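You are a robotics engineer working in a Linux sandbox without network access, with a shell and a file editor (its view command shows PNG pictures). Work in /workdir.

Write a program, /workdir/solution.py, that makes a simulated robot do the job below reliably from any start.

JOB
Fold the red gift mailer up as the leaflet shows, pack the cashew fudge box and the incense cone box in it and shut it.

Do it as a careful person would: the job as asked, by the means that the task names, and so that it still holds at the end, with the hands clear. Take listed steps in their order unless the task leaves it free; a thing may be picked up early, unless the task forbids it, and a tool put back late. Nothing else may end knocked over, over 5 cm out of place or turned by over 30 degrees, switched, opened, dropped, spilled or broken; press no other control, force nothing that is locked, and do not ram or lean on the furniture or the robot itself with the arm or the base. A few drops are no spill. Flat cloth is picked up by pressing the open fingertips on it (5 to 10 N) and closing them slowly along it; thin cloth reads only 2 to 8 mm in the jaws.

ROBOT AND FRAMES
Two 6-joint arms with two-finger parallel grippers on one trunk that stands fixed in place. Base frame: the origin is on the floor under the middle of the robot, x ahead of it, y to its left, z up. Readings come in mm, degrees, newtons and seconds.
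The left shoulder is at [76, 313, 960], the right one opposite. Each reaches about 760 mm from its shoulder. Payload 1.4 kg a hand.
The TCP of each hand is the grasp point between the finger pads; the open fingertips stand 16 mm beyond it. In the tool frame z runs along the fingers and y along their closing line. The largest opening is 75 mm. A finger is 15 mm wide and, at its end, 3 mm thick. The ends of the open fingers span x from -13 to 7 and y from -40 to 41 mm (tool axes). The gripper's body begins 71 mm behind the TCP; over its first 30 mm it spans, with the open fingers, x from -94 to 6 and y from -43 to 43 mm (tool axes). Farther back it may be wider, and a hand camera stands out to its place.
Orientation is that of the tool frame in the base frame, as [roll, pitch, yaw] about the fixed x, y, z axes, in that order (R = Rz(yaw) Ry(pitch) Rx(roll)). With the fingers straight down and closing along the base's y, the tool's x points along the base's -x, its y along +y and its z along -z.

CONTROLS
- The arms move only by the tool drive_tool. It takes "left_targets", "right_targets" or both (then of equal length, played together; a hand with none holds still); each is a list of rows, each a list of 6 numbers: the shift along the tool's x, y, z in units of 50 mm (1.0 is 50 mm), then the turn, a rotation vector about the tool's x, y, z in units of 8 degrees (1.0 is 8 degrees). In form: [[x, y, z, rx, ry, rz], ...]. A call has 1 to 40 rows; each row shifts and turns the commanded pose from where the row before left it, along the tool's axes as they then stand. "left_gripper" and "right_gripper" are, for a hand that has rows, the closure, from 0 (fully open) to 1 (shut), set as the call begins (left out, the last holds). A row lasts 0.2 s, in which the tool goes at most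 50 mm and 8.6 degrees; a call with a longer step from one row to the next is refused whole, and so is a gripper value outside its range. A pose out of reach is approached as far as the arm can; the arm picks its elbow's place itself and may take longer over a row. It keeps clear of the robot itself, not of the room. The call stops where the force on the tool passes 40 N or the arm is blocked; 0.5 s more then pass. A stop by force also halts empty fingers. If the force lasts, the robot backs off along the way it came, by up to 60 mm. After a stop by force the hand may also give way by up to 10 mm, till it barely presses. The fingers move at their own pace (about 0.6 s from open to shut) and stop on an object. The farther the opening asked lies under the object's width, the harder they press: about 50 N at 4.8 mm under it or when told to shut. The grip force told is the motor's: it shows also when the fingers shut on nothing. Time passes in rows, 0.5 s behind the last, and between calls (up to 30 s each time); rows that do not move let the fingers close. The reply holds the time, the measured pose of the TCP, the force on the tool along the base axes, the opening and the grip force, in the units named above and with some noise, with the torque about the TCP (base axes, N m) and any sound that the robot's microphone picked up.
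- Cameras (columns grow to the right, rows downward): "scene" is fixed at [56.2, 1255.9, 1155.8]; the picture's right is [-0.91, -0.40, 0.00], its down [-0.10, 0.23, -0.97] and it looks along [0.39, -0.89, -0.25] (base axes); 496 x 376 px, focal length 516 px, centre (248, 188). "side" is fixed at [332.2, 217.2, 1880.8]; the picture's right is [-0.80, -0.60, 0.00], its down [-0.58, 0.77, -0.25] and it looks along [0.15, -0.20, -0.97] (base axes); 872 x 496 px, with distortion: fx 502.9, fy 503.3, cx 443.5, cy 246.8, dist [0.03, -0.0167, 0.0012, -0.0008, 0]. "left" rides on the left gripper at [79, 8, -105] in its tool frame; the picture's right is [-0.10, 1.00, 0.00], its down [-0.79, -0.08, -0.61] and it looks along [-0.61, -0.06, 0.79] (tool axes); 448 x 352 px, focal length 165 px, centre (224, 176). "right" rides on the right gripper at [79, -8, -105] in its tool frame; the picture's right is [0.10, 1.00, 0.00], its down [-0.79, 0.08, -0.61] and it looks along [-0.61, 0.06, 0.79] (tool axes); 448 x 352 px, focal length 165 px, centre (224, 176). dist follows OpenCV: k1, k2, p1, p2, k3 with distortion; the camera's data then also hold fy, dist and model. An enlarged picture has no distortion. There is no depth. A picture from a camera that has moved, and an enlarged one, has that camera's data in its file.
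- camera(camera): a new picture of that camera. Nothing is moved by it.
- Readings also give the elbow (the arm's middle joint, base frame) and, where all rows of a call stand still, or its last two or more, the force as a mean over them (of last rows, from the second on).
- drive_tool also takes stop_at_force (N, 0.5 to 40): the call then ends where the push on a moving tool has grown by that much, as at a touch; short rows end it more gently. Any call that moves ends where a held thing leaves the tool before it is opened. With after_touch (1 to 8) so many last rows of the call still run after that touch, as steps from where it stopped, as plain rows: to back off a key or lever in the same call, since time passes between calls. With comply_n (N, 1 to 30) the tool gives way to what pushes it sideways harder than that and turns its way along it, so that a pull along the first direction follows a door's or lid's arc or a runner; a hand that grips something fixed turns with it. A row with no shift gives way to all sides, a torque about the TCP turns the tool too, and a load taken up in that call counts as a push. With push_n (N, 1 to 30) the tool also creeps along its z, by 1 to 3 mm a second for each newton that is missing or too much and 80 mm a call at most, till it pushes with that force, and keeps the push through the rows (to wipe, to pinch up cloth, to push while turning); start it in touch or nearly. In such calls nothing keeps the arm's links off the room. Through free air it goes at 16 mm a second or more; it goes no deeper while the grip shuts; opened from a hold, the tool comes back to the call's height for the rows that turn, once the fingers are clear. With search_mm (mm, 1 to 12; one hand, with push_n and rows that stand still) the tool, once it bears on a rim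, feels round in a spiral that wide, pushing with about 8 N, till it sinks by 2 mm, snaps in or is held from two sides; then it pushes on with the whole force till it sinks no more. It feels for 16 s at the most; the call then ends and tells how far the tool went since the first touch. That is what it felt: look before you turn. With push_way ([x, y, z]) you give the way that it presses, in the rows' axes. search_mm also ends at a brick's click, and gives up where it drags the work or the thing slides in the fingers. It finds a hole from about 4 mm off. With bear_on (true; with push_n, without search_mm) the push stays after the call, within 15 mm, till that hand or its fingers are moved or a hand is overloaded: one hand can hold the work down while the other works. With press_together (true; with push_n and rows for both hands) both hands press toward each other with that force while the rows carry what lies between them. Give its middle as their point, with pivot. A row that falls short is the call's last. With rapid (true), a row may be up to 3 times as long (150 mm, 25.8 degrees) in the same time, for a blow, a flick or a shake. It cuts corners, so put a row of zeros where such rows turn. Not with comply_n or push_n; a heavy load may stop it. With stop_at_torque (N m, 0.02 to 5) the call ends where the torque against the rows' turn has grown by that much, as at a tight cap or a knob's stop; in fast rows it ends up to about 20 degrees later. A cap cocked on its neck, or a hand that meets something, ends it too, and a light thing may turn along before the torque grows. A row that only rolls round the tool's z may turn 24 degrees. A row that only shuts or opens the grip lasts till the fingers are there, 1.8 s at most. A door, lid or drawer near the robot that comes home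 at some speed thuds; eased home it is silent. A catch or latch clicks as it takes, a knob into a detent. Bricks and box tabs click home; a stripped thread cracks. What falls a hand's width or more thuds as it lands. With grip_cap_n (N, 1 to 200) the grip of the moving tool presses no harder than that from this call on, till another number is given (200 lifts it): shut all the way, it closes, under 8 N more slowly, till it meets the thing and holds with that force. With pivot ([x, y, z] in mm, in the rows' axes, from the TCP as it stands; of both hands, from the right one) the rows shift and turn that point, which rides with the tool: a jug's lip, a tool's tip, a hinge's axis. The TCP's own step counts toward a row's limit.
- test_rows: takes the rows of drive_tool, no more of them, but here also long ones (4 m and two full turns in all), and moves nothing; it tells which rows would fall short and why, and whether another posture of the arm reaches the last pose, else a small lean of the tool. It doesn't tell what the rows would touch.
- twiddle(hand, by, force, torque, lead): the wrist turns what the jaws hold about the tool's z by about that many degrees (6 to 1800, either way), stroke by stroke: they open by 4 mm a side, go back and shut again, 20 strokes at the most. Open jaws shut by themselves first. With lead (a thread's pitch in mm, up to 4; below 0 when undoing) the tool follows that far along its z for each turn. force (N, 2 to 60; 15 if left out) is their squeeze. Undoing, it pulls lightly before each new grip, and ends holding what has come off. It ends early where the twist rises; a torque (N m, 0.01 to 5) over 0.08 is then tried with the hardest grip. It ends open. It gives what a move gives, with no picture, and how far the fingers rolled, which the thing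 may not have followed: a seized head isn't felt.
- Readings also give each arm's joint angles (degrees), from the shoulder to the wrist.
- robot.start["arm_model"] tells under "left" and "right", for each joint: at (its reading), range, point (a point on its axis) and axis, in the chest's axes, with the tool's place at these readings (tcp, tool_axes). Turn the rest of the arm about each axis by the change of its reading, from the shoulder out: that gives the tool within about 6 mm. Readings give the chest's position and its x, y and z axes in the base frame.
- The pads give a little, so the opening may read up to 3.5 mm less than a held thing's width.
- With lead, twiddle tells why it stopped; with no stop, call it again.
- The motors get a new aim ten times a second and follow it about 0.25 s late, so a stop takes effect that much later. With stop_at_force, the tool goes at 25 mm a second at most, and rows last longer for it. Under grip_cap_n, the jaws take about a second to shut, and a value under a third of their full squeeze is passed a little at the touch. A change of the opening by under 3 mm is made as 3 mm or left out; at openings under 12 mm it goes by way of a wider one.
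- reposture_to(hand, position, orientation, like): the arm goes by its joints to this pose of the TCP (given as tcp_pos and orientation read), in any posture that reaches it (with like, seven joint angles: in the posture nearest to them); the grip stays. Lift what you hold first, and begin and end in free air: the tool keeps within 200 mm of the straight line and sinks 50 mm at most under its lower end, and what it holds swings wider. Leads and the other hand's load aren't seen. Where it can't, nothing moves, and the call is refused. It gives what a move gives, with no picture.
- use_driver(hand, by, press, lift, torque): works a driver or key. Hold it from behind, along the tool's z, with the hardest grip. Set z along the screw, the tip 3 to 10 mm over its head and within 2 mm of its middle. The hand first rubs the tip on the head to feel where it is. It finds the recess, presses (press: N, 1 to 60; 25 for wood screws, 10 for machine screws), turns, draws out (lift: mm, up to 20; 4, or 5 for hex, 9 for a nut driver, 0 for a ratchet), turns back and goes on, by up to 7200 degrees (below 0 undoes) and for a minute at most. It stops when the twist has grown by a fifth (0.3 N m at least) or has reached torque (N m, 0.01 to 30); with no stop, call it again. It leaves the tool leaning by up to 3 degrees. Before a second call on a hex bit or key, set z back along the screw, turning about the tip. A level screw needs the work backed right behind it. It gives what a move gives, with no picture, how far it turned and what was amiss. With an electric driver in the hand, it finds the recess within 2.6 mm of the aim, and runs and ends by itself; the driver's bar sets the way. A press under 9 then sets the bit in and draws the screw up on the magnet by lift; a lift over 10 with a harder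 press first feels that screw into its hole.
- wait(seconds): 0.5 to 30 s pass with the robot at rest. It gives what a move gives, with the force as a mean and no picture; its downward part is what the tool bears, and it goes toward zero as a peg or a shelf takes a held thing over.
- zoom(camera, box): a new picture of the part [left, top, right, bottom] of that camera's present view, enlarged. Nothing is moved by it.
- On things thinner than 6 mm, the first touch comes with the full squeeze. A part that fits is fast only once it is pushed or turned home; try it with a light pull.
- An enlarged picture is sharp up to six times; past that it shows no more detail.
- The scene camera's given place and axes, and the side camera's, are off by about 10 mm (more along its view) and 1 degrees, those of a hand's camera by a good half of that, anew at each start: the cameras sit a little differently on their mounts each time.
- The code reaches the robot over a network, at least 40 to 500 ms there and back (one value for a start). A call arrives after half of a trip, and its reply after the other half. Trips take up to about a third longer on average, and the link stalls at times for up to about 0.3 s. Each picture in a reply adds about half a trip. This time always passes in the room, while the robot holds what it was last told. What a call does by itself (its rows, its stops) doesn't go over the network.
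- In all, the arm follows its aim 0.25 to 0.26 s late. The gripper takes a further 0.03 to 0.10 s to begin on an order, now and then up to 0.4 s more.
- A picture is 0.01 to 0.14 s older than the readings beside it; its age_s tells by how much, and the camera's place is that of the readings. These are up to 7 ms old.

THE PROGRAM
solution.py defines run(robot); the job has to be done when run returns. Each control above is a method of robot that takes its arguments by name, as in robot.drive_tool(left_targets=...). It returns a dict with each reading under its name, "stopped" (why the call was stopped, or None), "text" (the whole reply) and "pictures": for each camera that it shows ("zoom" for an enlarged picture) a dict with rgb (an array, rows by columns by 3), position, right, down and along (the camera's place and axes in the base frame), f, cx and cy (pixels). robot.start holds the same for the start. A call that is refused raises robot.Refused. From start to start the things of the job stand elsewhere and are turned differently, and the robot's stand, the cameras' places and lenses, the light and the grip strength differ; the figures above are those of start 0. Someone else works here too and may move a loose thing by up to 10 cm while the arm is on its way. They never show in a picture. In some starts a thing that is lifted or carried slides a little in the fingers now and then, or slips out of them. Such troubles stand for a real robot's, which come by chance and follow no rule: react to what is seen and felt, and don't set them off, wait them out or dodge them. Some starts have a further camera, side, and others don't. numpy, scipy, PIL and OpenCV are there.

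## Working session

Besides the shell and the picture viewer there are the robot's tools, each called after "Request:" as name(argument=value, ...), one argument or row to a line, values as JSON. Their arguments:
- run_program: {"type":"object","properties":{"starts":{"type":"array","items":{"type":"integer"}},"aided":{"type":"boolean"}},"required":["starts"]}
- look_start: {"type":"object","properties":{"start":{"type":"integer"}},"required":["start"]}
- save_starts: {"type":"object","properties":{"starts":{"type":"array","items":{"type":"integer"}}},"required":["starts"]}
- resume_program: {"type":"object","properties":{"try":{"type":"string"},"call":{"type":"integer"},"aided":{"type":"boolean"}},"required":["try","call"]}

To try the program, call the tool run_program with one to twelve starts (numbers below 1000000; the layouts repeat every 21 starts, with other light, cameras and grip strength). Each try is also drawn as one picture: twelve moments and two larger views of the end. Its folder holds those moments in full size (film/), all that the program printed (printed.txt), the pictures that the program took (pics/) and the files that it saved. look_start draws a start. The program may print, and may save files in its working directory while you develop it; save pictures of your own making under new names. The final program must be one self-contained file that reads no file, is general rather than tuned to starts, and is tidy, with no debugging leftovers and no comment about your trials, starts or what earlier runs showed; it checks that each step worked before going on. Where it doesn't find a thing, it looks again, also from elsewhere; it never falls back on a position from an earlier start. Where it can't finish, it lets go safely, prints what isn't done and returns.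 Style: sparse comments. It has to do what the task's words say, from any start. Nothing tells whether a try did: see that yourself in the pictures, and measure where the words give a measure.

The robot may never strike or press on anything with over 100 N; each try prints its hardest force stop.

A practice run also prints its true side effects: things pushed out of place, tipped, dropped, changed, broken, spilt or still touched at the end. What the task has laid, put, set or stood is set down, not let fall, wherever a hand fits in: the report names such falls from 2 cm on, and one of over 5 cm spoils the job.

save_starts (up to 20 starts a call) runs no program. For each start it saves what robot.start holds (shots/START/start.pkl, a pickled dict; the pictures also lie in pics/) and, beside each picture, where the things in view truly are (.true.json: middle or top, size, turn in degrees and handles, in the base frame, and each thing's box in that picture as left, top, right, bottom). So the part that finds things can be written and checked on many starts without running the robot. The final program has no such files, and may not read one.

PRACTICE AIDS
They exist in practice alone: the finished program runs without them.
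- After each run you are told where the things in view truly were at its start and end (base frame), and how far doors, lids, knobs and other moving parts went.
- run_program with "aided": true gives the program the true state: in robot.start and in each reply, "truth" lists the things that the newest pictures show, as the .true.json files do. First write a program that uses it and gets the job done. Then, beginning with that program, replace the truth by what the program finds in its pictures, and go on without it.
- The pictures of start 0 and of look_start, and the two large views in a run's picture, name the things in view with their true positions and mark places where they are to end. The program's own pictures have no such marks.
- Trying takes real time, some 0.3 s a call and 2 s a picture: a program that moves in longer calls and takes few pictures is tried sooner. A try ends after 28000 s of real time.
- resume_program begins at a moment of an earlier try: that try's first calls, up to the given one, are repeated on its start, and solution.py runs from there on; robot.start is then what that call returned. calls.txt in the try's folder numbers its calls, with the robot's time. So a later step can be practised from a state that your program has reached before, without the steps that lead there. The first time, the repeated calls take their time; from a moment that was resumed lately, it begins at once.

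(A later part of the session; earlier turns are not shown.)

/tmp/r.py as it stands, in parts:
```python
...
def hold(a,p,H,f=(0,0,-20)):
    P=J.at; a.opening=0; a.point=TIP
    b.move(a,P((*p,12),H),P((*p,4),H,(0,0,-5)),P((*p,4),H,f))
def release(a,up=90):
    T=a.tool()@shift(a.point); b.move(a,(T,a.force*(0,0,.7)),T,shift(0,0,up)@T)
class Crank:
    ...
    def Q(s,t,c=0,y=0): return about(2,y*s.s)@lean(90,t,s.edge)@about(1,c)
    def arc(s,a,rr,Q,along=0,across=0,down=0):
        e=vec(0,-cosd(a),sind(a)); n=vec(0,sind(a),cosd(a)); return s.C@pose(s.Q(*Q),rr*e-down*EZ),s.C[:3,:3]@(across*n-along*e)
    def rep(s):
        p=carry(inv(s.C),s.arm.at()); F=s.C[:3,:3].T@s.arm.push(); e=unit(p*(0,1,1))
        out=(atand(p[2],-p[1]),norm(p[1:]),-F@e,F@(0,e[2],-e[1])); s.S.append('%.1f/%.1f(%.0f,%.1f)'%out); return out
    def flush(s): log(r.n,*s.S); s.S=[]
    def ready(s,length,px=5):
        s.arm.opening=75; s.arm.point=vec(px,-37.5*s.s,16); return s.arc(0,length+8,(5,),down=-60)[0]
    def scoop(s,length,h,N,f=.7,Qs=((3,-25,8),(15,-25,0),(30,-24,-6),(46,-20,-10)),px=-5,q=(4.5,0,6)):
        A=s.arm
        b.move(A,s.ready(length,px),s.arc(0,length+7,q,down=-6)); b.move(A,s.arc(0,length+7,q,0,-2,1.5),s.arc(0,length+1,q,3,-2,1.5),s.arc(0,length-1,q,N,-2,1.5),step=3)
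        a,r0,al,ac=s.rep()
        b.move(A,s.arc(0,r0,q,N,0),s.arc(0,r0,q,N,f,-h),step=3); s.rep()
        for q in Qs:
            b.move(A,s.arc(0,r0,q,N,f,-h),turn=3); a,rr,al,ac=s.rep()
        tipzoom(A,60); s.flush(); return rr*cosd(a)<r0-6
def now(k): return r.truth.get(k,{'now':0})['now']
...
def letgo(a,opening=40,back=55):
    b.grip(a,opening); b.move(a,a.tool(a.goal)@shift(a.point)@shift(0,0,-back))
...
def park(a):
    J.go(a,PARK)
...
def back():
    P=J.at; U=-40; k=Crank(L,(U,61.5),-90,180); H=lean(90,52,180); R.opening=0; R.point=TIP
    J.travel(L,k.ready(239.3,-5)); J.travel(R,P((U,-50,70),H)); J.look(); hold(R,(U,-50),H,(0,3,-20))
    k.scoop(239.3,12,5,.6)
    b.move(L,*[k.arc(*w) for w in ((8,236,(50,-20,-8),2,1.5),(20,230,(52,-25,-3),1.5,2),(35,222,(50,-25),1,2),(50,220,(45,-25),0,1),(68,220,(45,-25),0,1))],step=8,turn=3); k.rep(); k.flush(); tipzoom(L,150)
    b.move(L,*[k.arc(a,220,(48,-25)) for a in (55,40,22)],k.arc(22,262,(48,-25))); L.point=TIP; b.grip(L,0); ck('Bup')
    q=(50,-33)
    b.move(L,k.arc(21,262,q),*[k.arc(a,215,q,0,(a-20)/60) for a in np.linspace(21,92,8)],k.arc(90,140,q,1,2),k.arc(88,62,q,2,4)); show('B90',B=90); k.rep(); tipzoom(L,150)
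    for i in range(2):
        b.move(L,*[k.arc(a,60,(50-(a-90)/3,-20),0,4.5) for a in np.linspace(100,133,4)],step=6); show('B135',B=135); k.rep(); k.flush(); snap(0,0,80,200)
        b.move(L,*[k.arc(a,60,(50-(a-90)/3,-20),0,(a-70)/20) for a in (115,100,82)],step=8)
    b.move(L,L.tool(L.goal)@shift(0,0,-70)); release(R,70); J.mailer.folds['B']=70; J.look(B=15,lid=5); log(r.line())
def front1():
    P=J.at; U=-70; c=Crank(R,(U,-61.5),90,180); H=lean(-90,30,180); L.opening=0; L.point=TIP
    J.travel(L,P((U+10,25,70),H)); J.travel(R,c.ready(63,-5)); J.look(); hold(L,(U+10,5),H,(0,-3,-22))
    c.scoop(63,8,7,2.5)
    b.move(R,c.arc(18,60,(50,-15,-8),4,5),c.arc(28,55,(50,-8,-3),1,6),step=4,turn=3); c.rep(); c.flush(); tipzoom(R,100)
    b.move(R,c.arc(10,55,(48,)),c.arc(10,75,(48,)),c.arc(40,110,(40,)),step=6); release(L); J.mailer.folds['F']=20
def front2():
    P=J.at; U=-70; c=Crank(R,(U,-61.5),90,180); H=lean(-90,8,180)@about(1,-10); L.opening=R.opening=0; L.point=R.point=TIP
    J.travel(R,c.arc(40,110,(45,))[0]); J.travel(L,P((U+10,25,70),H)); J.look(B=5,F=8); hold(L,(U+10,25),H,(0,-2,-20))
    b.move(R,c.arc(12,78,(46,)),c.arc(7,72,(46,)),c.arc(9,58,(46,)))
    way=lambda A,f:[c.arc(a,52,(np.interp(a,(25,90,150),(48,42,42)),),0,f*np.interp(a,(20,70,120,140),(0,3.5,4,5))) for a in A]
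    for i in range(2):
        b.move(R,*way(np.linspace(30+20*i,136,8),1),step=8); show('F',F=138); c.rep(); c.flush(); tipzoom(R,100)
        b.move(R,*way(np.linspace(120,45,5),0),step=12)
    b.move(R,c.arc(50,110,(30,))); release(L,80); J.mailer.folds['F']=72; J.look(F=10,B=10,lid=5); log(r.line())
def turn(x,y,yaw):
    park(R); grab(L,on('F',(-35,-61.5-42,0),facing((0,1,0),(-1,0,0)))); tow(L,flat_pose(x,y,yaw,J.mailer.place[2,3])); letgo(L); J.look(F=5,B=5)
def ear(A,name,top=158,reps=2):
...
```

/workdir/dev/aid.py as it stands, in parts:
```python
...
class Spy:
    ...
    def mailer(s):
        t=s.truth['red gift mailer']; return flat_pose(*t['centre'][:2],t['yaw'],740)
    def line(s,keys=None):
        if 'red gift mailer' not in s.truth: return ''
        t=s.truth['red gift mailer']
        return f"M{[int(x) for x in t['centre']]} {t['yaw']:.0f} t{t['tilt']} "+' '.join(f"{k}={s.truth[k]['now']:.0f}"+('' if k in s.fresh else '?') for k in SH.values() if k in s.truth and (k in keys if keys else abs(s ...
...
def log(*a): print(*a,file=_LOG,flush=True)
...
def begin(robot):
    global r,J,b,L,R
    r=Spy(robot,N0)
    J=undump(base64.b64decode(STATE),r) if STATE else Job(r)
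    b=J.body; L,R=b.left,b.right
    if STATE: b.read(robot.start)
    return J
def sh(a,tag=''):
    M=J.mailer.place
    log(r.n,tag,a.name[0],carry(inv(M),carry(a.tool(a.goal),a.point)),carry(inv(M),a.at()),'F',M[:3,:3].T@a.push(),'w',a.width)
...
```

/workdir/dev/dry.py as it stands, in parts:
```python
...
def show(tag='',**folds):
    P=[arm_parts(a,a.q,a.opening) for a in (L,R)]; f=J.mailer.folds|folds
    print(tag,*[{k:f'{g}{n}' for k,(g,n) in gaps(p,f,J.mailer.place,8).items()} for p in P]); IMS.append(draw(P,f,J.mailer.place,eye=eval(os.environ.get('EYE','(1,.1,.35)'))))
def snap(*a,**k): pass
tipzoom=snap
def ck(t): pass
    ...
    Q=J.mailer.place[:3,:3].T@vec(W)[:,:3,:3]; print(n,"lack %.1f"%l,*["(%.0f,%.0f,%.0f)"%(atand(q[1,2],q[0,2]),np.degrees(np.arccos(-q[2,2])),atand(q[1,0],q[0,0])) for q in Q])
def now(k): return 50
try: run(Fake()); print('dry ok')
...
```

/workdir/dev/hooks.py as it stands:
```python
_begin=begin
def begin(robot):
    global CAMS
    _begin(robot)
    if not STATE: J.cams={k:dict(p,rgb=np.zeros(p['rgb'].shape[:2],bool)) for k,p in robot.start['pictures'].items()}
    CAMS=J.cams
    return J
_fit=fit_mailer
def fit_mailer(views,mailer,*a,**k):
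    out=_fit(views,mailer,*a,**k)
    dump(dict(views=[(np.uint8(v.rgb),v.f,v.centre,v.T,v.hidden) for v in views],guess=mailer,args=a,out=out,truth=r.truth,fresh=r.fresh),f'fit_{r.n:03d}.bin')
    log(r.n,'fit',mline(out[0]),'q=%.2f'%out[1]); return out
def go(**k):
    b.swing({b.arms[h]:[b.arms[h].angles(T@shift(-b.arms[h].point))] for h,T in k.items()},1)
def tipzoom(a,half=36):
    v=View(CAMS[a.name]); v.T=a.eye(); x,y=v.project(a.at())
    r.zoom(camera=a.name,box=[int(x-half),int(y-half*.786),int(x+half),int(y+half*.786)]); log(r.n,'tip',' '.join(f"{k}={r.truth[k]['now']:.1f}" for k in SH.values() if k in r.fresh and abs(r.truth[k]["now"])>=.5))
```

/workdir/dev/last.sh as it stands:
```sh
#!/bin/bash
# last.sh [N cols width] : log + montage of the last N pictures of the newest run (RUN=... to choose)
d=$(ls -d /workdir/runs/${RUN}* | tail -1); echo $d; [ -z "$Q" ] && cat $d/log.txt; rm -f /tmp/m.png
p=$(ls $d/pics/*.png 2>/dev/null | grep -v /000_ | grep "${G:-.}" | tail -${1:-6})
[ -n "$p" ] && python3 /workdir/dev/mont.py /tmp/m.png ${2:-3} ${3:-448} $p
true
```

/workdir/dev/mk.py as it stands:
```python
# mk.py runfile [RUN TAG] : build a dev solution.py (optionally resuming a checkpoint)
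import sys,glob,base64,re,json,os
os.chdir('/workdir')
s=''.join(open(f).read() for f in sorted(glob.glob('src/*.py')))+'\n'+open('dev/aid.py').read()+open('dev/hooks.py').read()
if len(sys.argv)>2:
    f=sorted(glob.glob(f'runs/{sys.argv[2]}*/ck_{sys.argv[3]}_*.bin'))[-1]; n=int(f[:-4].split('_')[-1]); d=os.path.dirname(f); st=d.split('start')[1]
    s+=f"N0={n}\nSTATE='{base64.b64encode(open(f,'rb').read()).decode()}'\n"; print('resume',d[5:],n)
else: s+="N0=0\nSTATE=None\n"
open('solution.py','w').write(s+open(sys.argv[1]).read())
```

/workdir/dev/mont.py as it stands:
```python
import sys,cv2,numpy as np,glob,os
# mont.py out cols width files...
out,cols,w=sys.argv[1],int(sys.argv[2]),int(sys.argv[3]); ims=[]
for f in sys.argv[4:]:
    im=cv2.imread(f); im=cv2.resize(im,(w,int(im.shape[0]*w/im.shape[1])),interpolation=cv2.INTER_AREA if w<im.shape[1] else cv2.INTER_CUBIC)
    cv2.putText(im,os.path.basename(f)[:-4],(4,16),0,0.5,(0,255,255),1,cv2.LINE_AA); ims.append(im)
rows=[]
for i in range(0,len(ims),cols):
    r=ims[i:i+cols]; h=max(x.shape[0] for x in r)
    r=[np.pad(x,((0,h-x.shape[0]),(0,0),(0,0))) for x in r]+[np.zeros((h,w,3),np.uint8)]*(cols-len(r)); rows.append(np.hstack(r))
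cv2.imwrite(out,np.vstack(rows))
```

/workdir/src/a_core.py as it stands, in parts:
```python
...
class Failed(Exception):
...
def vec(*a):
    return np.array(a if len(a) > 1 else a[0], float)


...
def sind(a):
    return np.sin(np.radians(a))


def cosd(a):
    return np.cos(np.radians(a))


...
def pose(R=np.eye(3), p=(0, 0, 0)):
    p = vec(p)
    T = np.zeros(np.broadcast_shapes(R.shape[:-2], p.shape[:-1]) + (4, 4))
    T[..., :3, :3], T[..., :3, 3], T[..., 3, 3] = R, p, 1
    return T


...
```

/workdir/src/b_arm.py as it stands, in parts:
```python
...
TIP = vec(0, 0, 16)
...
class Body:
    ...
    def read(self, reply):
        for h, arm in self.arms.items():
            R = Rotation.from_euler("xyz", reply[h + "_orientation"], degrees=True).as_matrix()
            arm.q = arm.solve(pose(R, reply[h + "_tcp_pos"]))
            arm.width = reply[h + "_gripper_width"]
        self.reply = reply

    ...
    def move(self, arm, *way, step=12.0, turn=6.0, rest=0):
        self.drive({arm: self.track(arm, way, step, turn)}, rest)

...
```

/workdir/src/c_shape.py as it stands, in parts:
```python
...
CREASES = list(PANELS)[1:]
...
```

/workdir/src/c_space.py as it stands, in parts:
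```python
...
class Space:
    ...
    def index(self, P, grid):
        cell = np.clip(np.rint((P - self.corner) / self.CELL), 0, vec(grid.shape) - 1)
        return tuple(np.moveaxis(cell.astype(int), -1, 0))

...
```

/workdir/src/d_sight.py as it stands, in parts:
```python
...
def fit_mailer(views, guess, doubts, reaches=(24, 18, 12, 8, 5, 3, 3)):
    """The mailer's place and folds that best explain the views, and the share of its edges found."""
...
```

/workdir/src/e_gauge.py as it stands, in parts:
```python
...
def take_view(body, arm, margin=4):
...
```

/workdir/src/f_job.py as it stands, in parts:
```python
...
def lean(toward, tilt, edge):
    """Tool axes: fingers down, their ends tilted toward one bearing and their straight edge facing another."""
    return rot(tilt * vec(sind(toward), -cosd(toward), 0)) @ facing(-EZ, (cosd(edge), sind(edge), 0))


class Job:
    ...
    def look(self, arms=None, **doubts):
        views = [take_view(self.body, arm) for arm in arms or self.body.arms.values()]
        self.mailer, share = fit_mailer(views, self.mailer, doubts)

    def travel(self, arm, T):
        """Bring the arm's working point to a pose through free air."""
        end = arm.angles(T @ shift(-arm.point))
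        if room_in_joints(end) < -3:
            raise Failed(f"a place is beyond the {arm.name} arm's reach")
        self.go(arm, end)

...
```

View /workdir/start0/pics/000_side.png

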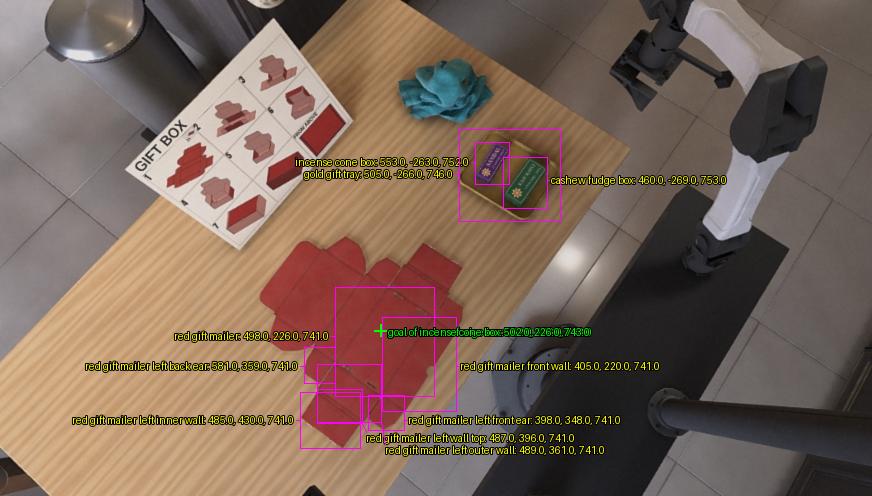

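```bash
cd /workdir && python3 - <<'E'
s=open('dev/y1.py').read()
a=s.index('def front1():'); b=s.index('def front2():')
s=s[:a]+'''def front1():
    P=J.at; U=-70; c=Crank(R,(U,-61.5),90,180); H=lean(-90,30,180); L.opening=0; L.point=TIP
    J.travel(L,P((U+10,80,70),H)); J.travel(R,c.ready(63,-5)); J.look(); c=Crank(R,(U,-61.5),90,180); hold(L,(U+10,80),H,(0,-3,-20))
    c.scoop(63,13,5,.7)
    b.move(R,c.arc(0,57,(54,-20,-8),2,.7,-14),c.arc(0,48,(56,-15,-5),1.5,.7,-12),c.arc(0,47,(54,-12,-4),0,0,-6),step=4,turn=3); c.rep(); tipzoom(R,100); sh(R)
    release(L,35); b.move(L,P((U+10,5,40),H)); hold(L,(U+10,5),H,(0,-3,-22)); c.rep()
    b.move(R,c.arc(15,49,(50,-12,-4),1,5),c.arc(28,52,(50,-8,-3),1,6),step=4,turn=3); c.rep(); c.flush(); tipzoom(R,100)
    b.move(R,c.arc(10,55,(48,)),c.arc(10,75,(48,)),c.arc(40,110,(40,)),step=6); release(L); J.mailer.folds['F']=20
'''+s[b:]
open('dev/y1.py','w').write(s)
E
cat dev/y1.py > /tmp/r.py; cat >> /tmp/r.py <<'E'
def run(robot):
    begin(robot); P=J.at
    front1()
    if now('F')<25: return
    back(); ck('B'); front2(); ck('F'); turn(415,278,-76); ck('P2')
    H=lean(150,35,-90); R.opening=0; park(L); J.travel(R,P((85,-10,70),H)); hold(R,(85,-10),H)
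    ear(L,'earFL'); ck('e1'); ear(L,'earBL'); J.look(F=5,B=5,earFL=10,earBL=10); snap(-90,0,30,110); ck('ears')
E
python3 dev/mk.py /tmp/r.py 031 drag && python3 dev/dry.py
```

```text
resume 031_start28 57
B90 {'B': '-2f0', 'lid': '-2f0'} {'table': '2f0', 'base': '-1f0', 'F': '2f2'}
B135 {'B': '-2f0', 'lid': '-1f0'} {'table': '2f0', 'base': '-1f0', 'F': '2f2', 'tuck': '4j5'}
B135 {'B': '-2f0', 'lid': '-1f0'} {'table': '2f0', 'base': '-1f0', 'F': '2f2', 'tuck': '4j5'}
F {'table': '2f0', 'base': '0f0', 'lid': '6plate'} {'F': '0f0'}
F {'table': '2f0', 'base': '0f0', 'lid': '6plate'} {'F': '0f0'}
earFL lack 3.5 (17,59,-79) (17,59,-79) (17,59,-80) (20,54,-80) (18,51,-82) (14,46,-82) (6,42,-87) (0,42,-90) (0,42,-90)
earFL {} {'table': '0f0', 'base': '-2f0'}
top {'F': '8f0', 'earFL': '-1f0'} {'table': '0f0', 'base': '-2f0'}
earBL lack 4.5 (11,47,-81) (4,48,-89) (4,48,-89) (15,43,-84) (25,45,-79) (37,43,-78) (48,48,-80) (43,49,-93) (40,54,-99)
earBL {} {'table': '0f0', 'base': '-2f0'}
top {'earBL': '1f0', 'wingL': '3plate'} {'table': '0f0', 'base': '-2f0'}
dry ok
```

Request:
resume_program(
  try="031_start28",
  call=57,
  aided=true,
)

```text
start 28: the program ran to its end; ended at 203 s after 22 calls; force stops 0; side effects: none; picture: runs/041_start28/film.png
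truly, at the start (base frame, mm): red gift mailer middle [498.0, 224.0, 741.0], turned -60.0 degrees; cashew fudge box middle [391.0, -28.0, 753.0], turned 169.0 degrees; red gift mailer inside top [502.0, 226.0, 743.0], turned -60.0 degrees; incense cone box middle [376.0, -120.0, 752.0], turned 174.0 degrees; red gift mailer left front ear middle [355.0, 288.0, 741.0], turned to -0.0 degrees (shut 90.0, open 0.0); red gift mailer front wall middle [418.0, 177.0, 741.0], turned to 0.0 degrees (shut 90.0, open 0.0); red gift mailer left outer wall middle [431.0, 341.0, 741.0], turned to 0.0 degrees (shut 90.0, open 0.0); red gift mailer left wall top middle [413.0, 371.0, 741.0], turned to 0.0 degrees (shut 90.0, open 0.0); red gift mailer left inner wall middle [396.0, 400.0, 741.0], turned to 0.0 degrees (shut 90.0, open 0.0); red gift mailer left back ear middle [514.0, 380.0, 741.0], turned to 0.0 degrees (shut 90.0, open 0.0); red gift mailer right front ear middle [483.0, 67.0, 741.0], turned to -0.0 degrees (shut 90.0, open 0.0); red gift mailer back wall middle [579.0, 270.0, 741.0], turned to -0.0 degrees (shut 90.0, open 0.0); red gift mailer right outer wall middle [566.0, 107.0, 741.0], turned to 0.0 degrees (shut 90.0, open 0.0); red gift mailer right wall top middle [583.0, 77.0, 741.0], turned to 0.0 degrees (shut 90.0, open 0.0); gold gift tray middle [384.0, -72.0, 746.0], turned 171.0 degrees; red gift mailer left lid wing middle [601.0, 416.0, 741.0], turned to 0.0 degrees (shut 90.0, open 0.0)
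truly, at the end (base frame, mm): red gift mailer middle [431.0, 187.0, 741.0], turned -4.0 degrees; cashew fudge box middle [391.0, -28.0, 753.0], turned 169.0 degrees; red gift mailer inside top [432.0, 191.0, 743.0], turned -4.0 degrees; incense cone box middle [376.0, -120.0, 752.0], turned 174.0 degrees; red gift mailer left front ear middle [298.0, 106.0, 750.0], turned to 0.0 degrees (shut 90.0, open 0.0); red gift mailer left outer wall middle [297.0, 196.0, 742.0], turned to 0.7 degrees (shut 90.0, open 0.0); red gift mailer front wall middle [425.0, 96.0, 750.0], turned to 16.6 degrees (shut 90.0, open 0.0); red gift mailer left back ear middle [311.0, 287.0, 742.0], turned to 0.0 degrees (shut 90.0, open 0.0); red gift mailer back wall middle [438.0, 280.0, 741.0], turned to -0.0 degrees (shut 90.0, open 0.0); red gift mailer left wall top middle [262.0, 199.0, 742.0], turned to 0.2 degrees (shut 90.0, open 0.0); red gift mailer left inner wall middle [228.0, 201.0, 743.0], turned to -0.0 degrees (shut 90.0, open 0.0); gold gift tray middle [384.0, -72.0, 746.0], turned 171.0 degrees; red gift mailer left lid wing middle [329.0, 380.0, 742.0], turned to 0.1 degrees (shut 90.0, open 0.0); red gift mailer lid middle [444.0, 371.0, 742.0], turned to 0.4 degrees (shut 90.0, open 0.0); red gift mailer right outer wall middle [566.0, 178.0, 742.0], turned to 0.7 degrees (shut 90.0, open 0.0); red gift mailer right front ear middle [552.0, 88.0, 750.0], turned to 0.0 degrees (shut 90.0, open 0.0)
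truly, parts that move: red gift mailer left front ear turns from 90 (shut) to 0 (open) degrees: -0 at the start, -0 to -0 on the way, 0 at the end; red gift mailer front wall turns from 90 (shut) to 0 (open) degrees: 0 at the start, 0 to 38.7 on the way, 16.6 at the end; red gift mailer left outer wall turns from 90 (shut) to 0 (open) degrees: 0 at the start, 0 to 1.3 on the way, 0.7 at the end; red gift mailer left wall top turns from 90 (shut) to 0 (open) degrees: 0 at the start, 0 to 0.2 on the way, 0.2 at the end; red gift mailer left inner wall turns from 90 (shut) to 0 (open) degrees: 0 at the start, 0 to 0 on the way, -0 at the end; red gift mailer left back ear turns from 90 (shut) to 0 (open) degrees: 0 at the start, 0 to 0 on the way, 0 at the end; red gift mailer right front ear turns from 90 (shut) to 0 (open) degrees: -0 at the start, -0 to -0 on the way, 0 at the end; red gift mailer back wall turns from 90 (shut) to 0 (open) degrees: -0 at the start, -0 to 6.6 on the way, -0 at the end
```

```bash
cd /workdir && G=zoom dev/last.sh 12 4 330
```

```text
/workdir/runs/041_start28
61 fit [432.9 188.9 740.3] -3.5  q=0.87
70 tip F=2.1 B=6.6 outerL=1.2
70 -1.4/60.8(5,-2.9) 10.7/60.7(5,0.2) 12.2/61.4(5,2.0) 13.3/61.2(6,-0.1) 12.4/62.3(7,0.0) 15.4/59.6(5,2.1)
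72 tip F=3.0 B=5.1 outerL=1.3
72  r [ -70.  -108.5    7.5] [ -68.4 -108.3    8.5] F [-0.1  0.4 -0.7] w 75.1
76 8.5/47.3(0,-0.6) 2.9/49.9(2,-0.8) 39.9/47.8(-3,4.5)
77 tip F=38.7 outerL=0.7 outerR=0.7
```

View /tmp/m.png

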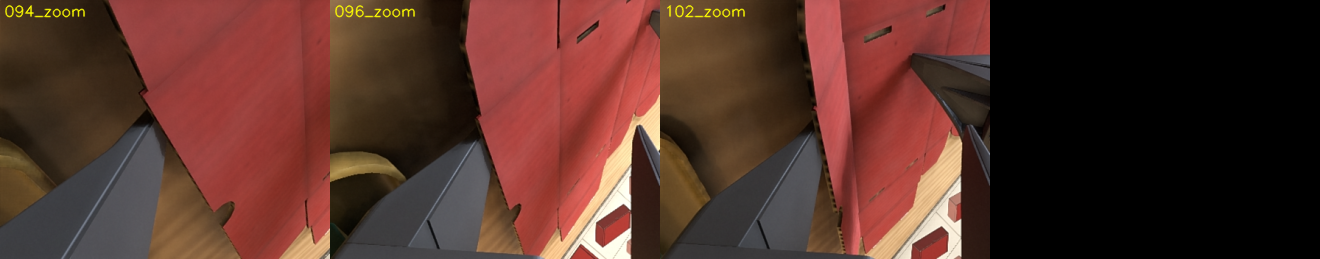

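```bash
cd /workdir && sed -i "s/if now('F')<25: return/ck('F1')\n    if now('F')<8: return/" /tmp/r.py && python3 dev/mk.py /tmp/r.py 031 drag
```

```text
resume 031_start28 57
```

Request:
resume_program(
  try="031_start28",
  call=57,
  aided=true,
)

```text
start 28: the program ran to its end; ended at 366 s after 99 calls; force stops 0; side effects: gift box is still touched; picture: runs/042_start28/film.png
truly, at the start (base frame, mm): red gift mailer middle [498.0, 224.0, 741.0], turned -60.0 degrees; cashew fudge box middle [391.0, -28.0, 753.0], turned 169.0 degrees; red gift mailer inside top [502.0, 226.0, 743.0], turned -60.0 degrees; incense cone box middle [376.0, -120.0, 752.0], turned 174.0 degrees; red gift mailer left front ear middle [355.0, 288.0, 741.0], turned to -0.0 degrees (shut 90.0, open 0.0); red gift mailer front wall middle [418.0, 177.0, 741.0], turned to 0.0 degrees (shut 90.0, open 0.0); red gift mailer left outer wall middle [431.0, 341.0, 741.0], turned to 0.0 degrees (shut 90.0, open 0.0); red gift mailer left wall top middle [413.0, 371.0, 741.0], turned to 0.0 degrees (shut 90.0, open 0.0); red gift mailer left inner wall middle [396.0, 400.0, 741.0], turned to 0.0 degrees (shut 90.0, open 0.0); red gift mailer left back ear middle [514.0, 380.0, 741.0], turned to 0.0 degrees (shut 90.0, open 0.0); red gift mailer right front ear middle [483.0, 67.0, 741.0], turned to -0.0 degrees (shut 90.0, open 0.0); red gift mailer back wall middle [579.0, 270.0, 741.0], turned to -0.0 degrees (shut 90.0, open 0.0); red gift mailer right outer wall middle [566.0, 107.0, 741.0], turned to 0.0 degrees (shut 90.0, open 0.0); red gift mailer right wall top middle [583.0, 77.0, 741.0], turned to 0.0 degrees (shut 90.0, open 0.0); gold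 gift tray middle [384.0, -72.0, 746.0], turned 171.0 degrees; red gift mailer left lid wing middle [601.0, 416.0, 741.0], turned to 0.0 degrees (shut 90.0, open 0.0)
truly, at the end (base frame, mm): red gift mailer middle [425.0, 272.0, 741.0], turned -87.0 degrees; cashew fudge box middle [391.0, -28.0, 753.0], turned 169.0 degrees; red gift mailer inside top [429.0, 272.0, 743.0], turned -87.0 degrees; incense cone box middle [376.0, -120.0, 752.0], turned 174.0 degrees; red gift mailer right outer wall middle [433.0, 137.0, 742.0], turned to 0.3 degrees (shut 90.0, open 0.0); red gift mailer right wall top middle [436.0, 102.0, 742.0], turned to -0.0 degrees (shut 90.0, open 0.0); red gift mailer right front ear middle [352.0, 140.0, 765.0], turned to -0.0 degrees (shut 90.0, open 0.0); red gift mailer right back ear middle [524.0, 150.0, 749.0], turned to 0.1 degrees (shut 90.0, open 0.0); red gift mailer left wall top middle [415.0, 441.0, 742.0], turned to -0.2 degrees (shut 90.0, open 0.0); red gift mailer left inner wall middle [413.0, 475.0, 742.0], turned to 0.2 degrees (shut 90.0, open 0.0); red gift mailer left outer wall middle [417.0, 406.0, 742.0], turned to 0.0 degrees (shut 90.0, open 0.0); red gift mailer right inner wall middle [438.0, 68.0, 742.0], turned to -0.0 degrees (shut 90.0, open 0.0); red gift mailer front wall middle [344.0, 267.0, 766.0], turned to 50.4 degrees (shut 90.0, open 0.0); red gift mailer left back ear middle [508.0, 404.0, 749.0], turned to 0.0 degrees (shut 90.0, open 0.0); red gift mailer back wall middle [517.0, 277.0, 749.0], turned to 13.7 degrees (shut 90.0, open 0.0); red gift mailer left front ear middle [336.0, 394.0, 764.0], turned to -1.2 degrees (shut 90.0, open 0.0)
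truly, parts that move: red gift mailer left front ear turns from 90 (shut) to 0 (open) degrees: -0 at the start, -5.3 to -0 on the way, -1.2 at the end; red gift mailer front wall turns from 90 (shut) to 0 (open) degrees: 0 at the start, 0 to 130.7 on the way, 50.4 at the end; red gift mailer left outer wall turns from 90 (shut) to 0 (open) degrees: 0 at the start, 0 to 3.5 on the way, 0 at the end; red gift mailer left wall top turns from 90 (shut) to 0 (open) degrees: 0 at the start, -0.2 to 0.2 on the way, -0.2 at the end; red gift mailer left inner wall turns from 90 (shut) to 0 (open) degrees: 0 at the start, 0 to 0.2 on the way, 0.2 at the end; red gift mailer left back ear turns from 90 (shut) to 0 (open) degrees: 0 at the start, 0 to 0 on the way, 0 at the end; red gift mailer right front ear turns from 90 (shut) to 0 (open) degrees: -0 at the start, -0 to -0 on the way, -0 at the end; red gift mailer back wall turns from 90 (shut) to 0 (open) degrees: -0 at the start, -0 to 42.4 on the way, 13.7 at the end
```

```bash
cd /workdir && G=zoom dev/last.sh 12 4 330
```

```text
/workdir/runs/042_start28
61 fit [432.8 188.6 740.3] -3.6  q=0.88
70 tip F=2.0 B=6.1 outerL=1.2
70 -1.4/60.3(5,-2.9) 10.4/60.6(4,1.7) 11.7/60.7(5,2.1) 13.2/60.9(5,0.7) 12.4/61.8(7,-0.1) 14.3/60.1(4,2.5)
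72 tip F=3.0 B=5.3 outerL=1.3
72  r [ -70.  -108.5    7.5] [ -68.8 -108.2    8.6] F [-0.1  0.2 -0.3] w 75.1
76 8.6/47.3(0,-0.3) 2.9/49.8(2,-0.9) 40.4/47.9(-3,4.6)
77 tip F=38.9 lid=0.5 outerL=0.7 outerR=0.7
== ck F1 79 56s
83 fit [432.  191.1 740.3] -3.9 F=20 q=0.74
92 tip F=16.6 B=4.5 lid=4.4 tuck=1.0 outerL=0.7 outerR=0.7
92 -0.3/238.3(5,-2.7) 3.2/238.4(5,-1.1) 3.9/239.5(5,-1.5) 3.2/238.4(5,2.4) 3.1/239.1(5,1.8) 3.6/225.7(2,2.3)
93 67.6/222.7(-0,1.4)
94 tip F=16.6 B=42.4 lid=12.1 tuck=2.3 outerL=3.5 outerR=3.1
== ck Bup 96 101s
99 tip F=16.6 B=14.0 outerL=0.8 outerR=0.8
100 100.7/60.5(-1,-0.4) 141.7/66.1(0,-1.3)
101 snap F=17 B=14 outerL=1 outerR=1
103 141.6/65.6(0,-0.3)
104 snap F=17 B=14 outerL=1 outerR=1
109 fit [448.9 191.3 740.3] 4.9 F=20 B=27 lid=7 q=0.11
M[432, 189, 744] -4 t2 F=17 B=14 tuck=1
== ck B 109 138s
113 fit [434.1 189.7 740.3] -4.4 F=29 B=6 lid=7 q=0.55
116 136.4/46.7(-1,4.6)
117 tip F=130.7 B=14.0
119 146.9/50.7(0,-0.4)
120 tip F=65.7 B=14.0
125 fit [435.6 190.  740.3] -3.8 F=72 q=0.57
M[432, 191, 757] -4 t14 F=51 B=14 tuck=1?
== ck F 125 175s
129 grab 2.2
134 fit [422.1 280.  740.3] -75.3 F=73 q=0.57
== ck P2 134 197s
earFL lack 3.5595133617963697
139 arc 171.1/49.6 x-7 (1.2,-0.2)
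140 tip F=50.3 B=13.8 earFL=-1.2
142 arc 170.3/48.5 x-5 (0.5,0.1)
143 tip F=50.3 B=13.8 earFL=-1.2
== ck e1 145 234s
earBL lack 10.973016862617783
147 arc 161.8/49.9 x-9 (0.4,1.2)
148 tip F=50.4 B=13.7
150 arc 162.2/49.3 x-9 (0.3,0.7)
151 tip F=50.4 B=13.7
155 fit [405.4 257.6 740.3] -76.7 F=70 B=8 earFL=86 earBL=82 q=0.11
156 snap F=50 B=14 earFL=-1
== ck ears 156 260s
```

View /tmp/m.png

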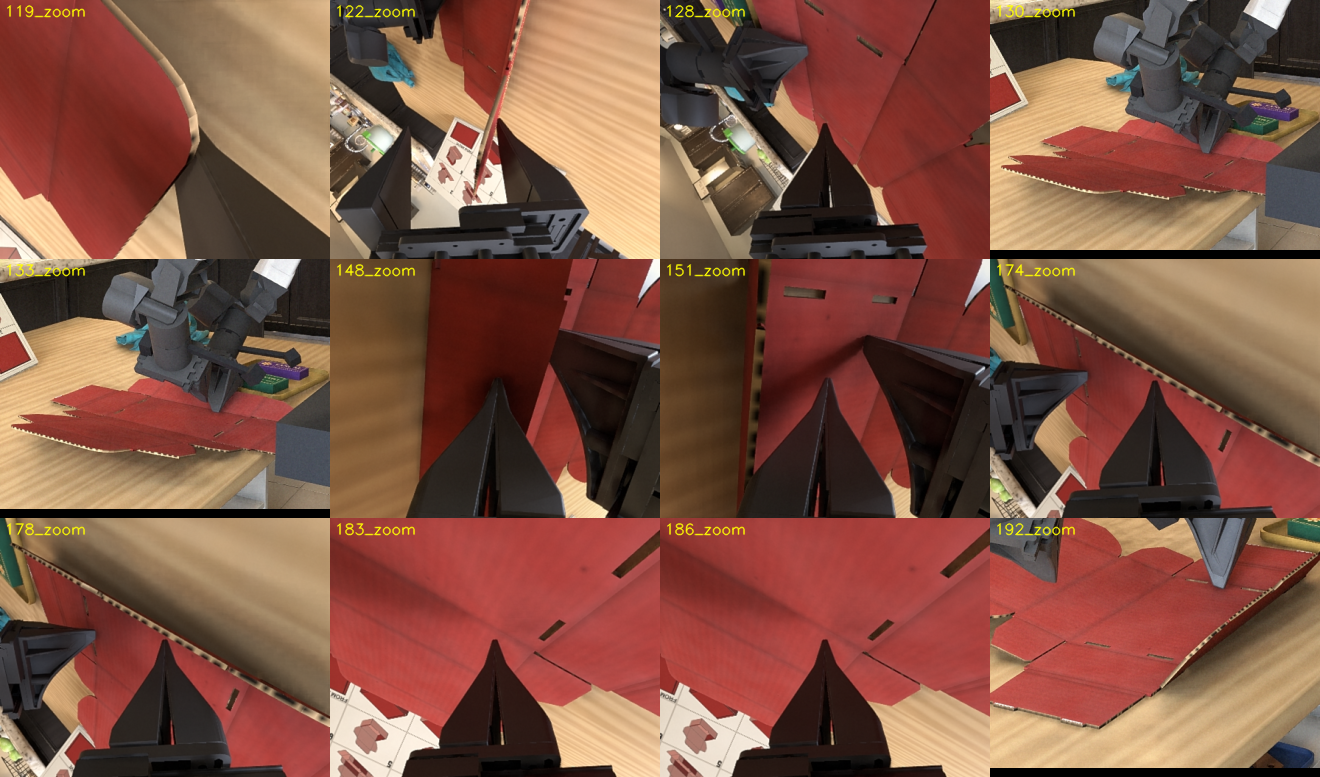

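```bash
cd /workdir && python3 - <<'E'
s=open('dev/y1.py').read()
s=s.replace("J.travel(R,P((U,-50,70),H)); J.look(); hold(R,(U,-50),H,(0,3,-20))","J.travel(R,P((U,-22,70),H)); see(); k=Crank(L,(U,61.5),-90,180); hold(R,(U,-22),H,(0,3,-22))")
s=s.replace("J.mailer.folds['B']=70; J.look(B=15,lid=5); log(r.line())","see()")
s=s.replace("J.look(B=5,F=8); hold(L,(U+10,25),H,(0,-2,-20))","see(); c=Crank(R,(U,-61.5),90,180); hold(L,(U+10,25),H,(0,-2,-20))")
s=s.replace("way=lambda A,f:[c.arc(a,52,(np.interp(a,(25,90,150),(48,42,42)),),0,f*np.interp(a,(20,70,120,140),(0,3.5,4,5))) for a in A]","way=lambda A,f:[c.arc(a,47,(np.interp(a,(25,90,150),(48,42,42)),),0,np.interp(a,(20,70,120,140),f)) for a in A]")
s=s.replace("way(np.linspace(30+20*i,136,8),1)","way(np.linspace(30+20*i,138,8),(0,0,4,6) if i else (0,3.5,5,6))").replace("way(np.linspace(120,45,5),0)","way(np.linspace(120,50,5),(0,0,2,4))")
s=s.replace("J.mailer.folds['F']=72; J.look(F=10,B=10,lid=5); log(r.line())","see()")
s=s.replace("letgo(L); J.look(F=5,B=5)","letgo(L); see()")
s+='''
def see(arms=None):
    views=[take_view(b,a) for a in arms or (L,R)]
    for k in CREASES: J.mailer.folds[k]=now(k)
    J.mailer,q=fit_mailer(views,J.mailer,{k:2 for k in CREASES if abs(now(k))>3}); log(r.line())
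def need(**k):
    for n,v in k.items():
        if now(n)<v: raise Failed(n)
'''
open('dev/y1.py','w').write(s)
s=open('dev/dry.py').read()
s=s.replace("def now(k): return 50","def now(k): return J.mailer.folds[k]\ndef see(*a): pass\ndef need(**k): J.mailer.folds|={n:v+10 for n,v in k.items()}")
open('dev/dry.py','w').write(s)
E
cat dev/y1.py > /tmp/r.py; cat >> /tmp/r.py <<'E'
def run(robot):
    begin(robot); P=J.at
    back(); need(B=58); ck('B'); front2(); need(F=60); ck('F'); turn(415,278,-76); ck('P2')
    H=lean(150,35,-90); R.opening=0; park(L); J.travel(R,P((85,-10,70),H)); see(); hold(R,(85,-10),H)
    ear(L,'earFL'); ck('e1'); ear(L,'earBL'); see(); snap(-90,0,30,110); ck('ears')
E
python3 dev/mk.py /tmp/r.py 042 F1 && python3 dev/dry.py | cut -c1-160
```

```text
resume 042_start28 79
B90 {'B': '-2f0', 'lid': '-2f0'} {'table': '2f0', 'base': '-1f0', 'F': '-2plate'}
B135 {'B': '-2f0', 'lid': '-1f0'} {'table': '2f0', 'base': '-1f0', 'F': '-2plate', 'tuck': '-16j5'}
B135 {'B': '-2f0', 'lid': '-1f0'} {'table': '2f0', 'base': '-1f0', 'F': '-2plate', 'tuck': '-16j5'}
F {'table': '2f0', 'base': '0f0'} {'F': '-1f0'}
F {'table': '2f0', 'base': '0f0'} {'F': '-1f0'}
earFL lack 3.7 (17,59,-79) (17,59,-79) (17,59,-80) (20,54,-80) (18,51,-82) (14,46,-82) (6,42,-87) (0,42,-90) (0,42,-90)
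earFL {} {'table': '0f0', 'base': '-2f0'}
top {'F': '8f0', 'earFL': '-1f0'} {'table': '0f0', 'base': '-2f0'}
earBL lack 2.4 (11,47,-81) (4,48,-89) (4,48,-89) (15,43,-84) (25,45,-79) (37,43,-78) (48,48,-80) (43,49,-93) (40,54,-99)
earBL {} {'table': '0f0', 'base': '-2f0'}
top {'earBL': '1f0', 'wingL': '5plate'} {'table': '0f0', 'base': '-2f0'}
dry ok
```

Request:
resume_program(
  try="042_start28",
  call=79,
  aided=true,
)

```text
start 28: the program ran to its end; ended at 378 s after 80 calls; force stops 0; side effects: gift box is still touched; picture: runs/043_start28/film.png
truly, at the start (base frame, mm): red gift mailer middle [498.0, 224.0, 741.0], turned -60.0 degrees; cashew fudge box middle [391.0, -28.0, 753.0], turned 169.0 degrees; red gift mailer inside top [502.0, 226.0, 743.0], turned -60.0 degrees; incense cone box middle [376.0, -120.0, 752.0], turned 174.0 degrees; red gift mailer left front ear middle [355.0, 288.0, 741.0], turned to -0.0 degrees (shut 90.0, open 0.0); red gift mailer front wall middle [418.0, 177.0, 741.0], turned to 0.0 degrees (shut 90.0, open 0.0); red gift mailer left outer wall middle [431.0, 341.0, 741.0], turned to 0.0 degrees (shut 90.0, open 0.0); red gift mailer left wall top middle [413.0, 371.0, 741.0], turned to 0.0 degrees (shut 90.0, open 0.0); red gift mailer left inner wall middle [396.0, 400.0, 741.0], turned to 0.0 degrees (shut 90.0, open 0.0); red gift mailer left back ear middle [514.0, 380.0, 741.0], turned to 0.0 degrees (shut 90.0, open 0.0); red gift mailer right front ear middle [483.0, 67.0, 741.0], turned to -0.0 degrees (shut 90.0, open 0.0); red gift mailer back wall middle [579.0, 270.0, 741.0], turned to -0.0 degrees (shut 90.0, open 0.0); red gift mailer right outer wall middle [566.0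, 107.0, 741.0], turned to 0.0 degrees (shut 90.0, open 0.0); red gift mailer right wall top middle [583.0, 77.0, 741.0], turned to 0.0 degrees (shut 90.0, open 0.0); gold gift tray middle [384.0, -72.0, 746.0], turned 171.0 degrees; red gift mailer left lid wing middle [601.0, 416.0, 741.0], turned to 0.0 degrees (shut 90.0, open 0.0)
truly, at the end (base frame, mm): red gift mailer middle [414.0, 279.0, 741.0], turned -75.0 degrees; cashew fudge box middle [391.0, -28.0, 753.0], turned 169.0 degrees; red gift mailer inside top [417.0, 280.0, 743.0], turned -75.0 degrees; incense cone box middle [376.0, -120.0, 752.0], turned 174.0 degrees; red gift mailer right outer wall middle [448.0, 148.0, 742.0], turned to 0.5 degrees (shut 90.0, open 0.0); red gift mailer right front ear middle [378.0, 138.0, 770.0], turned to -0.8 degrees (shut 90.0, open 0.0); red gift mailer right wall top middle [457.0, 115.0, 742.0], turned to -0.0 degrees (shut 90.0, open 0.0); red gift mailer right back ear middle [524.0, 176.0, 765.0], turned to -1.2 degrees (shut 90.0, open 0.0); red gift mailer left wall top middle [370.0, 443.0, 742.0], turned to 0.2 degrees (shut 90.0, open 0.0); red gift mailer left back ear middle [445.0, 389.0, 782.0], turned to 92.4 degrees (shut 90.0, open 0.0); red gift mailer left inner wall middle [361.0, 476.0, 742.0], turned to -0.0 degrees (shut 90.0, open 0.0); red gift mailer left outer wall middle [379.0, 409.0, 742.0], turned to 0.0 degrees (shut 90.0, open 0.0); red gift mailer left front ear middle [324.0, 384.0, 774.0], turned to 24.3 degrees (shut 90.0, open 0.0); red gift mailer right inner wall middle [466.0, 81.0, 742.0], turned to -0.0 degrees (shut 90.0, open 0.0); red gift mailer front wall middle [346.0, 261.0, 771.0], turned to 73.6 degrees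 (shut 90.0, open 0.0); red gift mailer back wall middle [492.0, 300.0, 766.0], turned to 51.2 degrees (shut 90.0, open 0.0)
truly, parts that move: red gift mailer left front ear turns from 90 (shut) to 0 (open) degrees: -0 at the start, -4.9 to 24.3 on the way, 24.3 at the end; red gift mailer front wall turns from 90 (shut) to 0 (open) degrees: 0 at the start, 0 to 137.6 on the way, 73.6 at the end; red gift mailer left outer wall turns from 90 (shut) to 0 (open) degrees: 0 at the start, 0 to 1.3 on the way, 0 at the end; red gift mailer left wall top turns from 90 (shut) to 0 (open) degrees: 0 at the start, 0 to 0.2 on the way, 0.2 at the end; red gift mailer left inner wall turns from 90 (shut) to 0 (open) degrees: 0 at the start, 0 to 0 on the way, -0 at the end; red gift mailer left back ear turns from 90 (shut) to 0 (open) degrees: 0 at the start, -2 to 169.8 on the way, 92.4 at the end; red gift mailer right front ear turns from 90 (shut) to 0 (open) degrees: -0 at the start, -4.9 to -0 on the way, -0.8 at the end; red gift mailer back wall turns from 90 (shut) to 0 (open) degrees: -0 at the start, -0 to 135.8 on the way, 51.2 at the end
```

```bash
cd /workdir && G=zoom dev/last.sh 12 4 330
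```

```text
/workdir/runs/043_start28
83 fit [431.8 190.4 740.3] -3.9 F=16 q=0.84
M[432, 187, 742] -4 t0 F=17
92 tip F=16.6 B=4.6 lid=4.2 tuck=1.0 outerL=0.7 outerR=0.7
92 -0.4/236.4(5,-2.7) 3.2/236.5(5,0.8) 3.5/237.6(5,-1.2) 3.3/236.2(5,1.7) 2.9/236.9(5,2.3) 3.6/225.8(3,2.5)
93 67.9/219.9(-0,1.2)
94 tip F=16.6 B=59.5 lid=12.1 tuck=3.7 outerL=0.6 outerR=0.7
== ck Bup 96 53s
99 tip F=16.6 B=100.7 lid=1.5 tuck=1.4 outerL=0.6 outerR=0.7
100 96.4/64.1(1,1.9) 131.3/67.5(2,5.6)
101 snap F=17 B=134 lid=-4 tuck=-1
103 132.8/64.7(1,7.0)
104 snap F=17 B=136 lid=-5 tuck=-1 earBL=-2
109 fit [432.5 191.3 740.3] -3.7 F=16 B=70 q=0.76
M[432, 188, 741] -4 t0 F=17 B=68 tuck=-1 earBL=-1
== ck B 109 99s
114 fit [434.3 189.8 740.3] -3.7 F=17 B=70 q=0.61
M[432, 188, 741] -4 t0 F=17 B=68 tuck=-1 earBL=-1
117 135.5/47.5(0,6.7)
118 tip F=137.2 B=68.4 earFL=-3.9 earFR=-3.9 earBL=-1.3 earBR=-1.3
120 136.3/50.1(0,5.8)
121 tip F=137.6 B=68.4 earFL=-4.9 earFR=-4.9 earBL=-1.3 earBR=-1.3
126 fit [435.6 189.8 740.3] -3.7 F=75 B=68 q=0.74
M[432, 188, 741] -4 t0 F=74 B=68 tuck=-1 earBL=-1 earBR=-1?
== ck F 126 144s
130 grab 2.6
135 fit [416.3 280.3 740.3] -74.9 F=77 B=64 q=0.87
M[413, 279, 741] -75 t0 F=74 B=65 tuck=-1? earBL=-1 earBR=-1
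== ck P2 135 175s
139 fit [432.1 285.7 740.3] -75.6 F=70 B=69 q=0.28
M[413, 279, 741] -75 t0 F=74 B=65 tuck=-1 earBL=-1? earBR=-1
earFL lack 1.3121584848655994
142 arc 170.2/47.8 x-7 (-0.0,0.4)
143 tip F=73.6 B=64.7 earFL=23.4 earFR=-0.9 earBL=-1.3 earBR=-1.3 outerR=0.5
145 arc 170.2/47.7 x-6 (-0.1,0.6)
146 tip F=73.6 B=64.7 earFL=23.4 earFR=-0.9 earBL=-1.3 earBR=-1.3 outerR=0.5
== ck e1 148 211s
earBL lack 1.7801149795179398
150 arc 155.7/43.7 x1 (-0.6,1.2)
151 tip F=73.6 B=51.0 earFR=-0.9 earBL=169.8 earBR=-1.3 outerR=0.5
153 arc 155.8/46.4 x0 (-0.1,0.1)
154 tip F=73.6 B=51.2 earFR=-0.8 earBL=169.6 earBR=-1.2 outerR=0.5
158 fit [447.2 293.2 740.3] -76.4 F=67 B=51 earFL=24 earBL=92 q=0.18
M[414, 279, 741] -75 t0 F=74 B=51 tuck=-1? earFL=24 earBL=92 earBR=-1
159 snap F=74 B=51 earFL=24 earFR=-1 earBL=92 earBR=-1 outerR=0
== ck ears 159 240s
```

View /tmp/m.png

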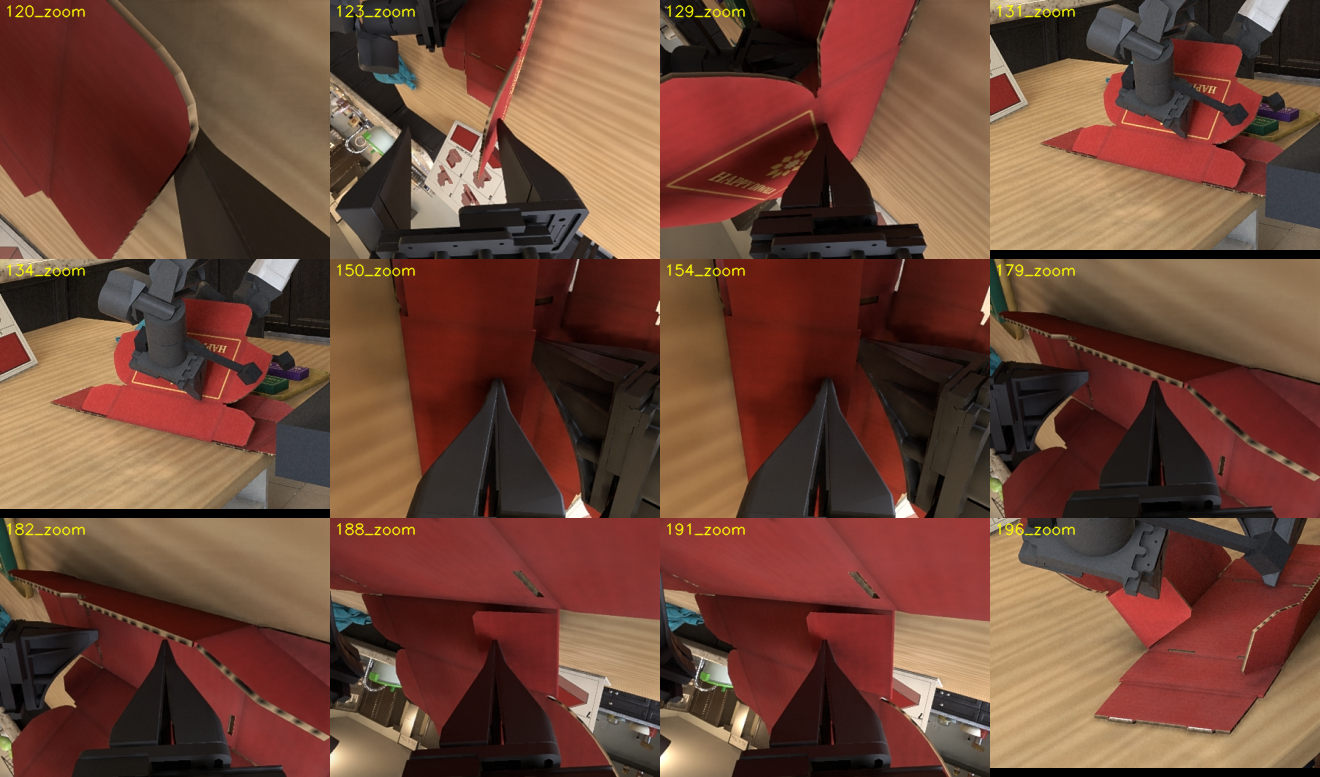

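```bash
cd /workdir && cat dev/y1.py > /tmp/r.py; cat >> /tmp/r.py <<'E'
def run(robot):
    begin(robot); P=J.at
    H=lean(165,38,-90); R.opening=0; park(L); J.travel(R,P((55,-10,70),H)); hold(R,(55,-10),H)
    ear(L,'earFL',128,1); ear(L,'earBL',128,1); J.mailer.folds|=dict(earFL=68,earBL=68); snap(-90,0,30,110); ck('ears')
    c=Crank(L,(-103.2,0),0,-90); J.travel(L,c.ready(131.6,-5)); c.scoop(131.6,12,5,.6)
    b.move(L,*[c.arc(*w) for w in ((9,127,(50,-20,-8),2,1.5),(20,118,(52,-25,-3),1.5,2),(35,114,(50,-25),1,2),(50,112,(45,-25),0,1.5))],step=8,turn=3); c.rep(); snap(-90,0,50,110); ck('o50')
    b.move(L,*[c.arc(*w) for w in ((70,112,(30,-25),0,1.5),(88,112,(20,-25),0,1.5))],step=8,turn=3); c.rep(); snap(-90,0,50,110); show('o90',outerL=88); ck('o90')
    for ph,N in ((30,4),(60,4),(90,4),(120,4),(145,4)):
        W=[]
        for p in (ph-15,ph):
            W.append((c.C@pose(c.Q(np.interp(p,(0,60),(20,0)),-28),(0,3+46*sind(p),65+46*cosd(p))),c.C[:3,:3]@vec(0,cosd(p+20),-sind(p+20))*N))
        b.move(L,*W,step=5); sh(L); snap(-90,0,50,110); tipzoom(L,130); show(ph,outerL=90,topL=ph/2,innerL=ph/2,earFL=90,earBL=90)
    c.flush()
E
python3 dev/mk.py /tmp/r.py 043 P2 && python3 dev/dry.py | cut -c1-160
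```

```text
resume 043_start28 135Traceback (most recent call last):
  File "/workdir/dev/dry.py", line 43, in <module>
    try: run(Fake()); print('dry ok')
         ~~~^^^^^^^^
  File "solution", line 1116, in run
  File "solution", line 923, in travel
Failed: a place is beyond the right arm's reach
```

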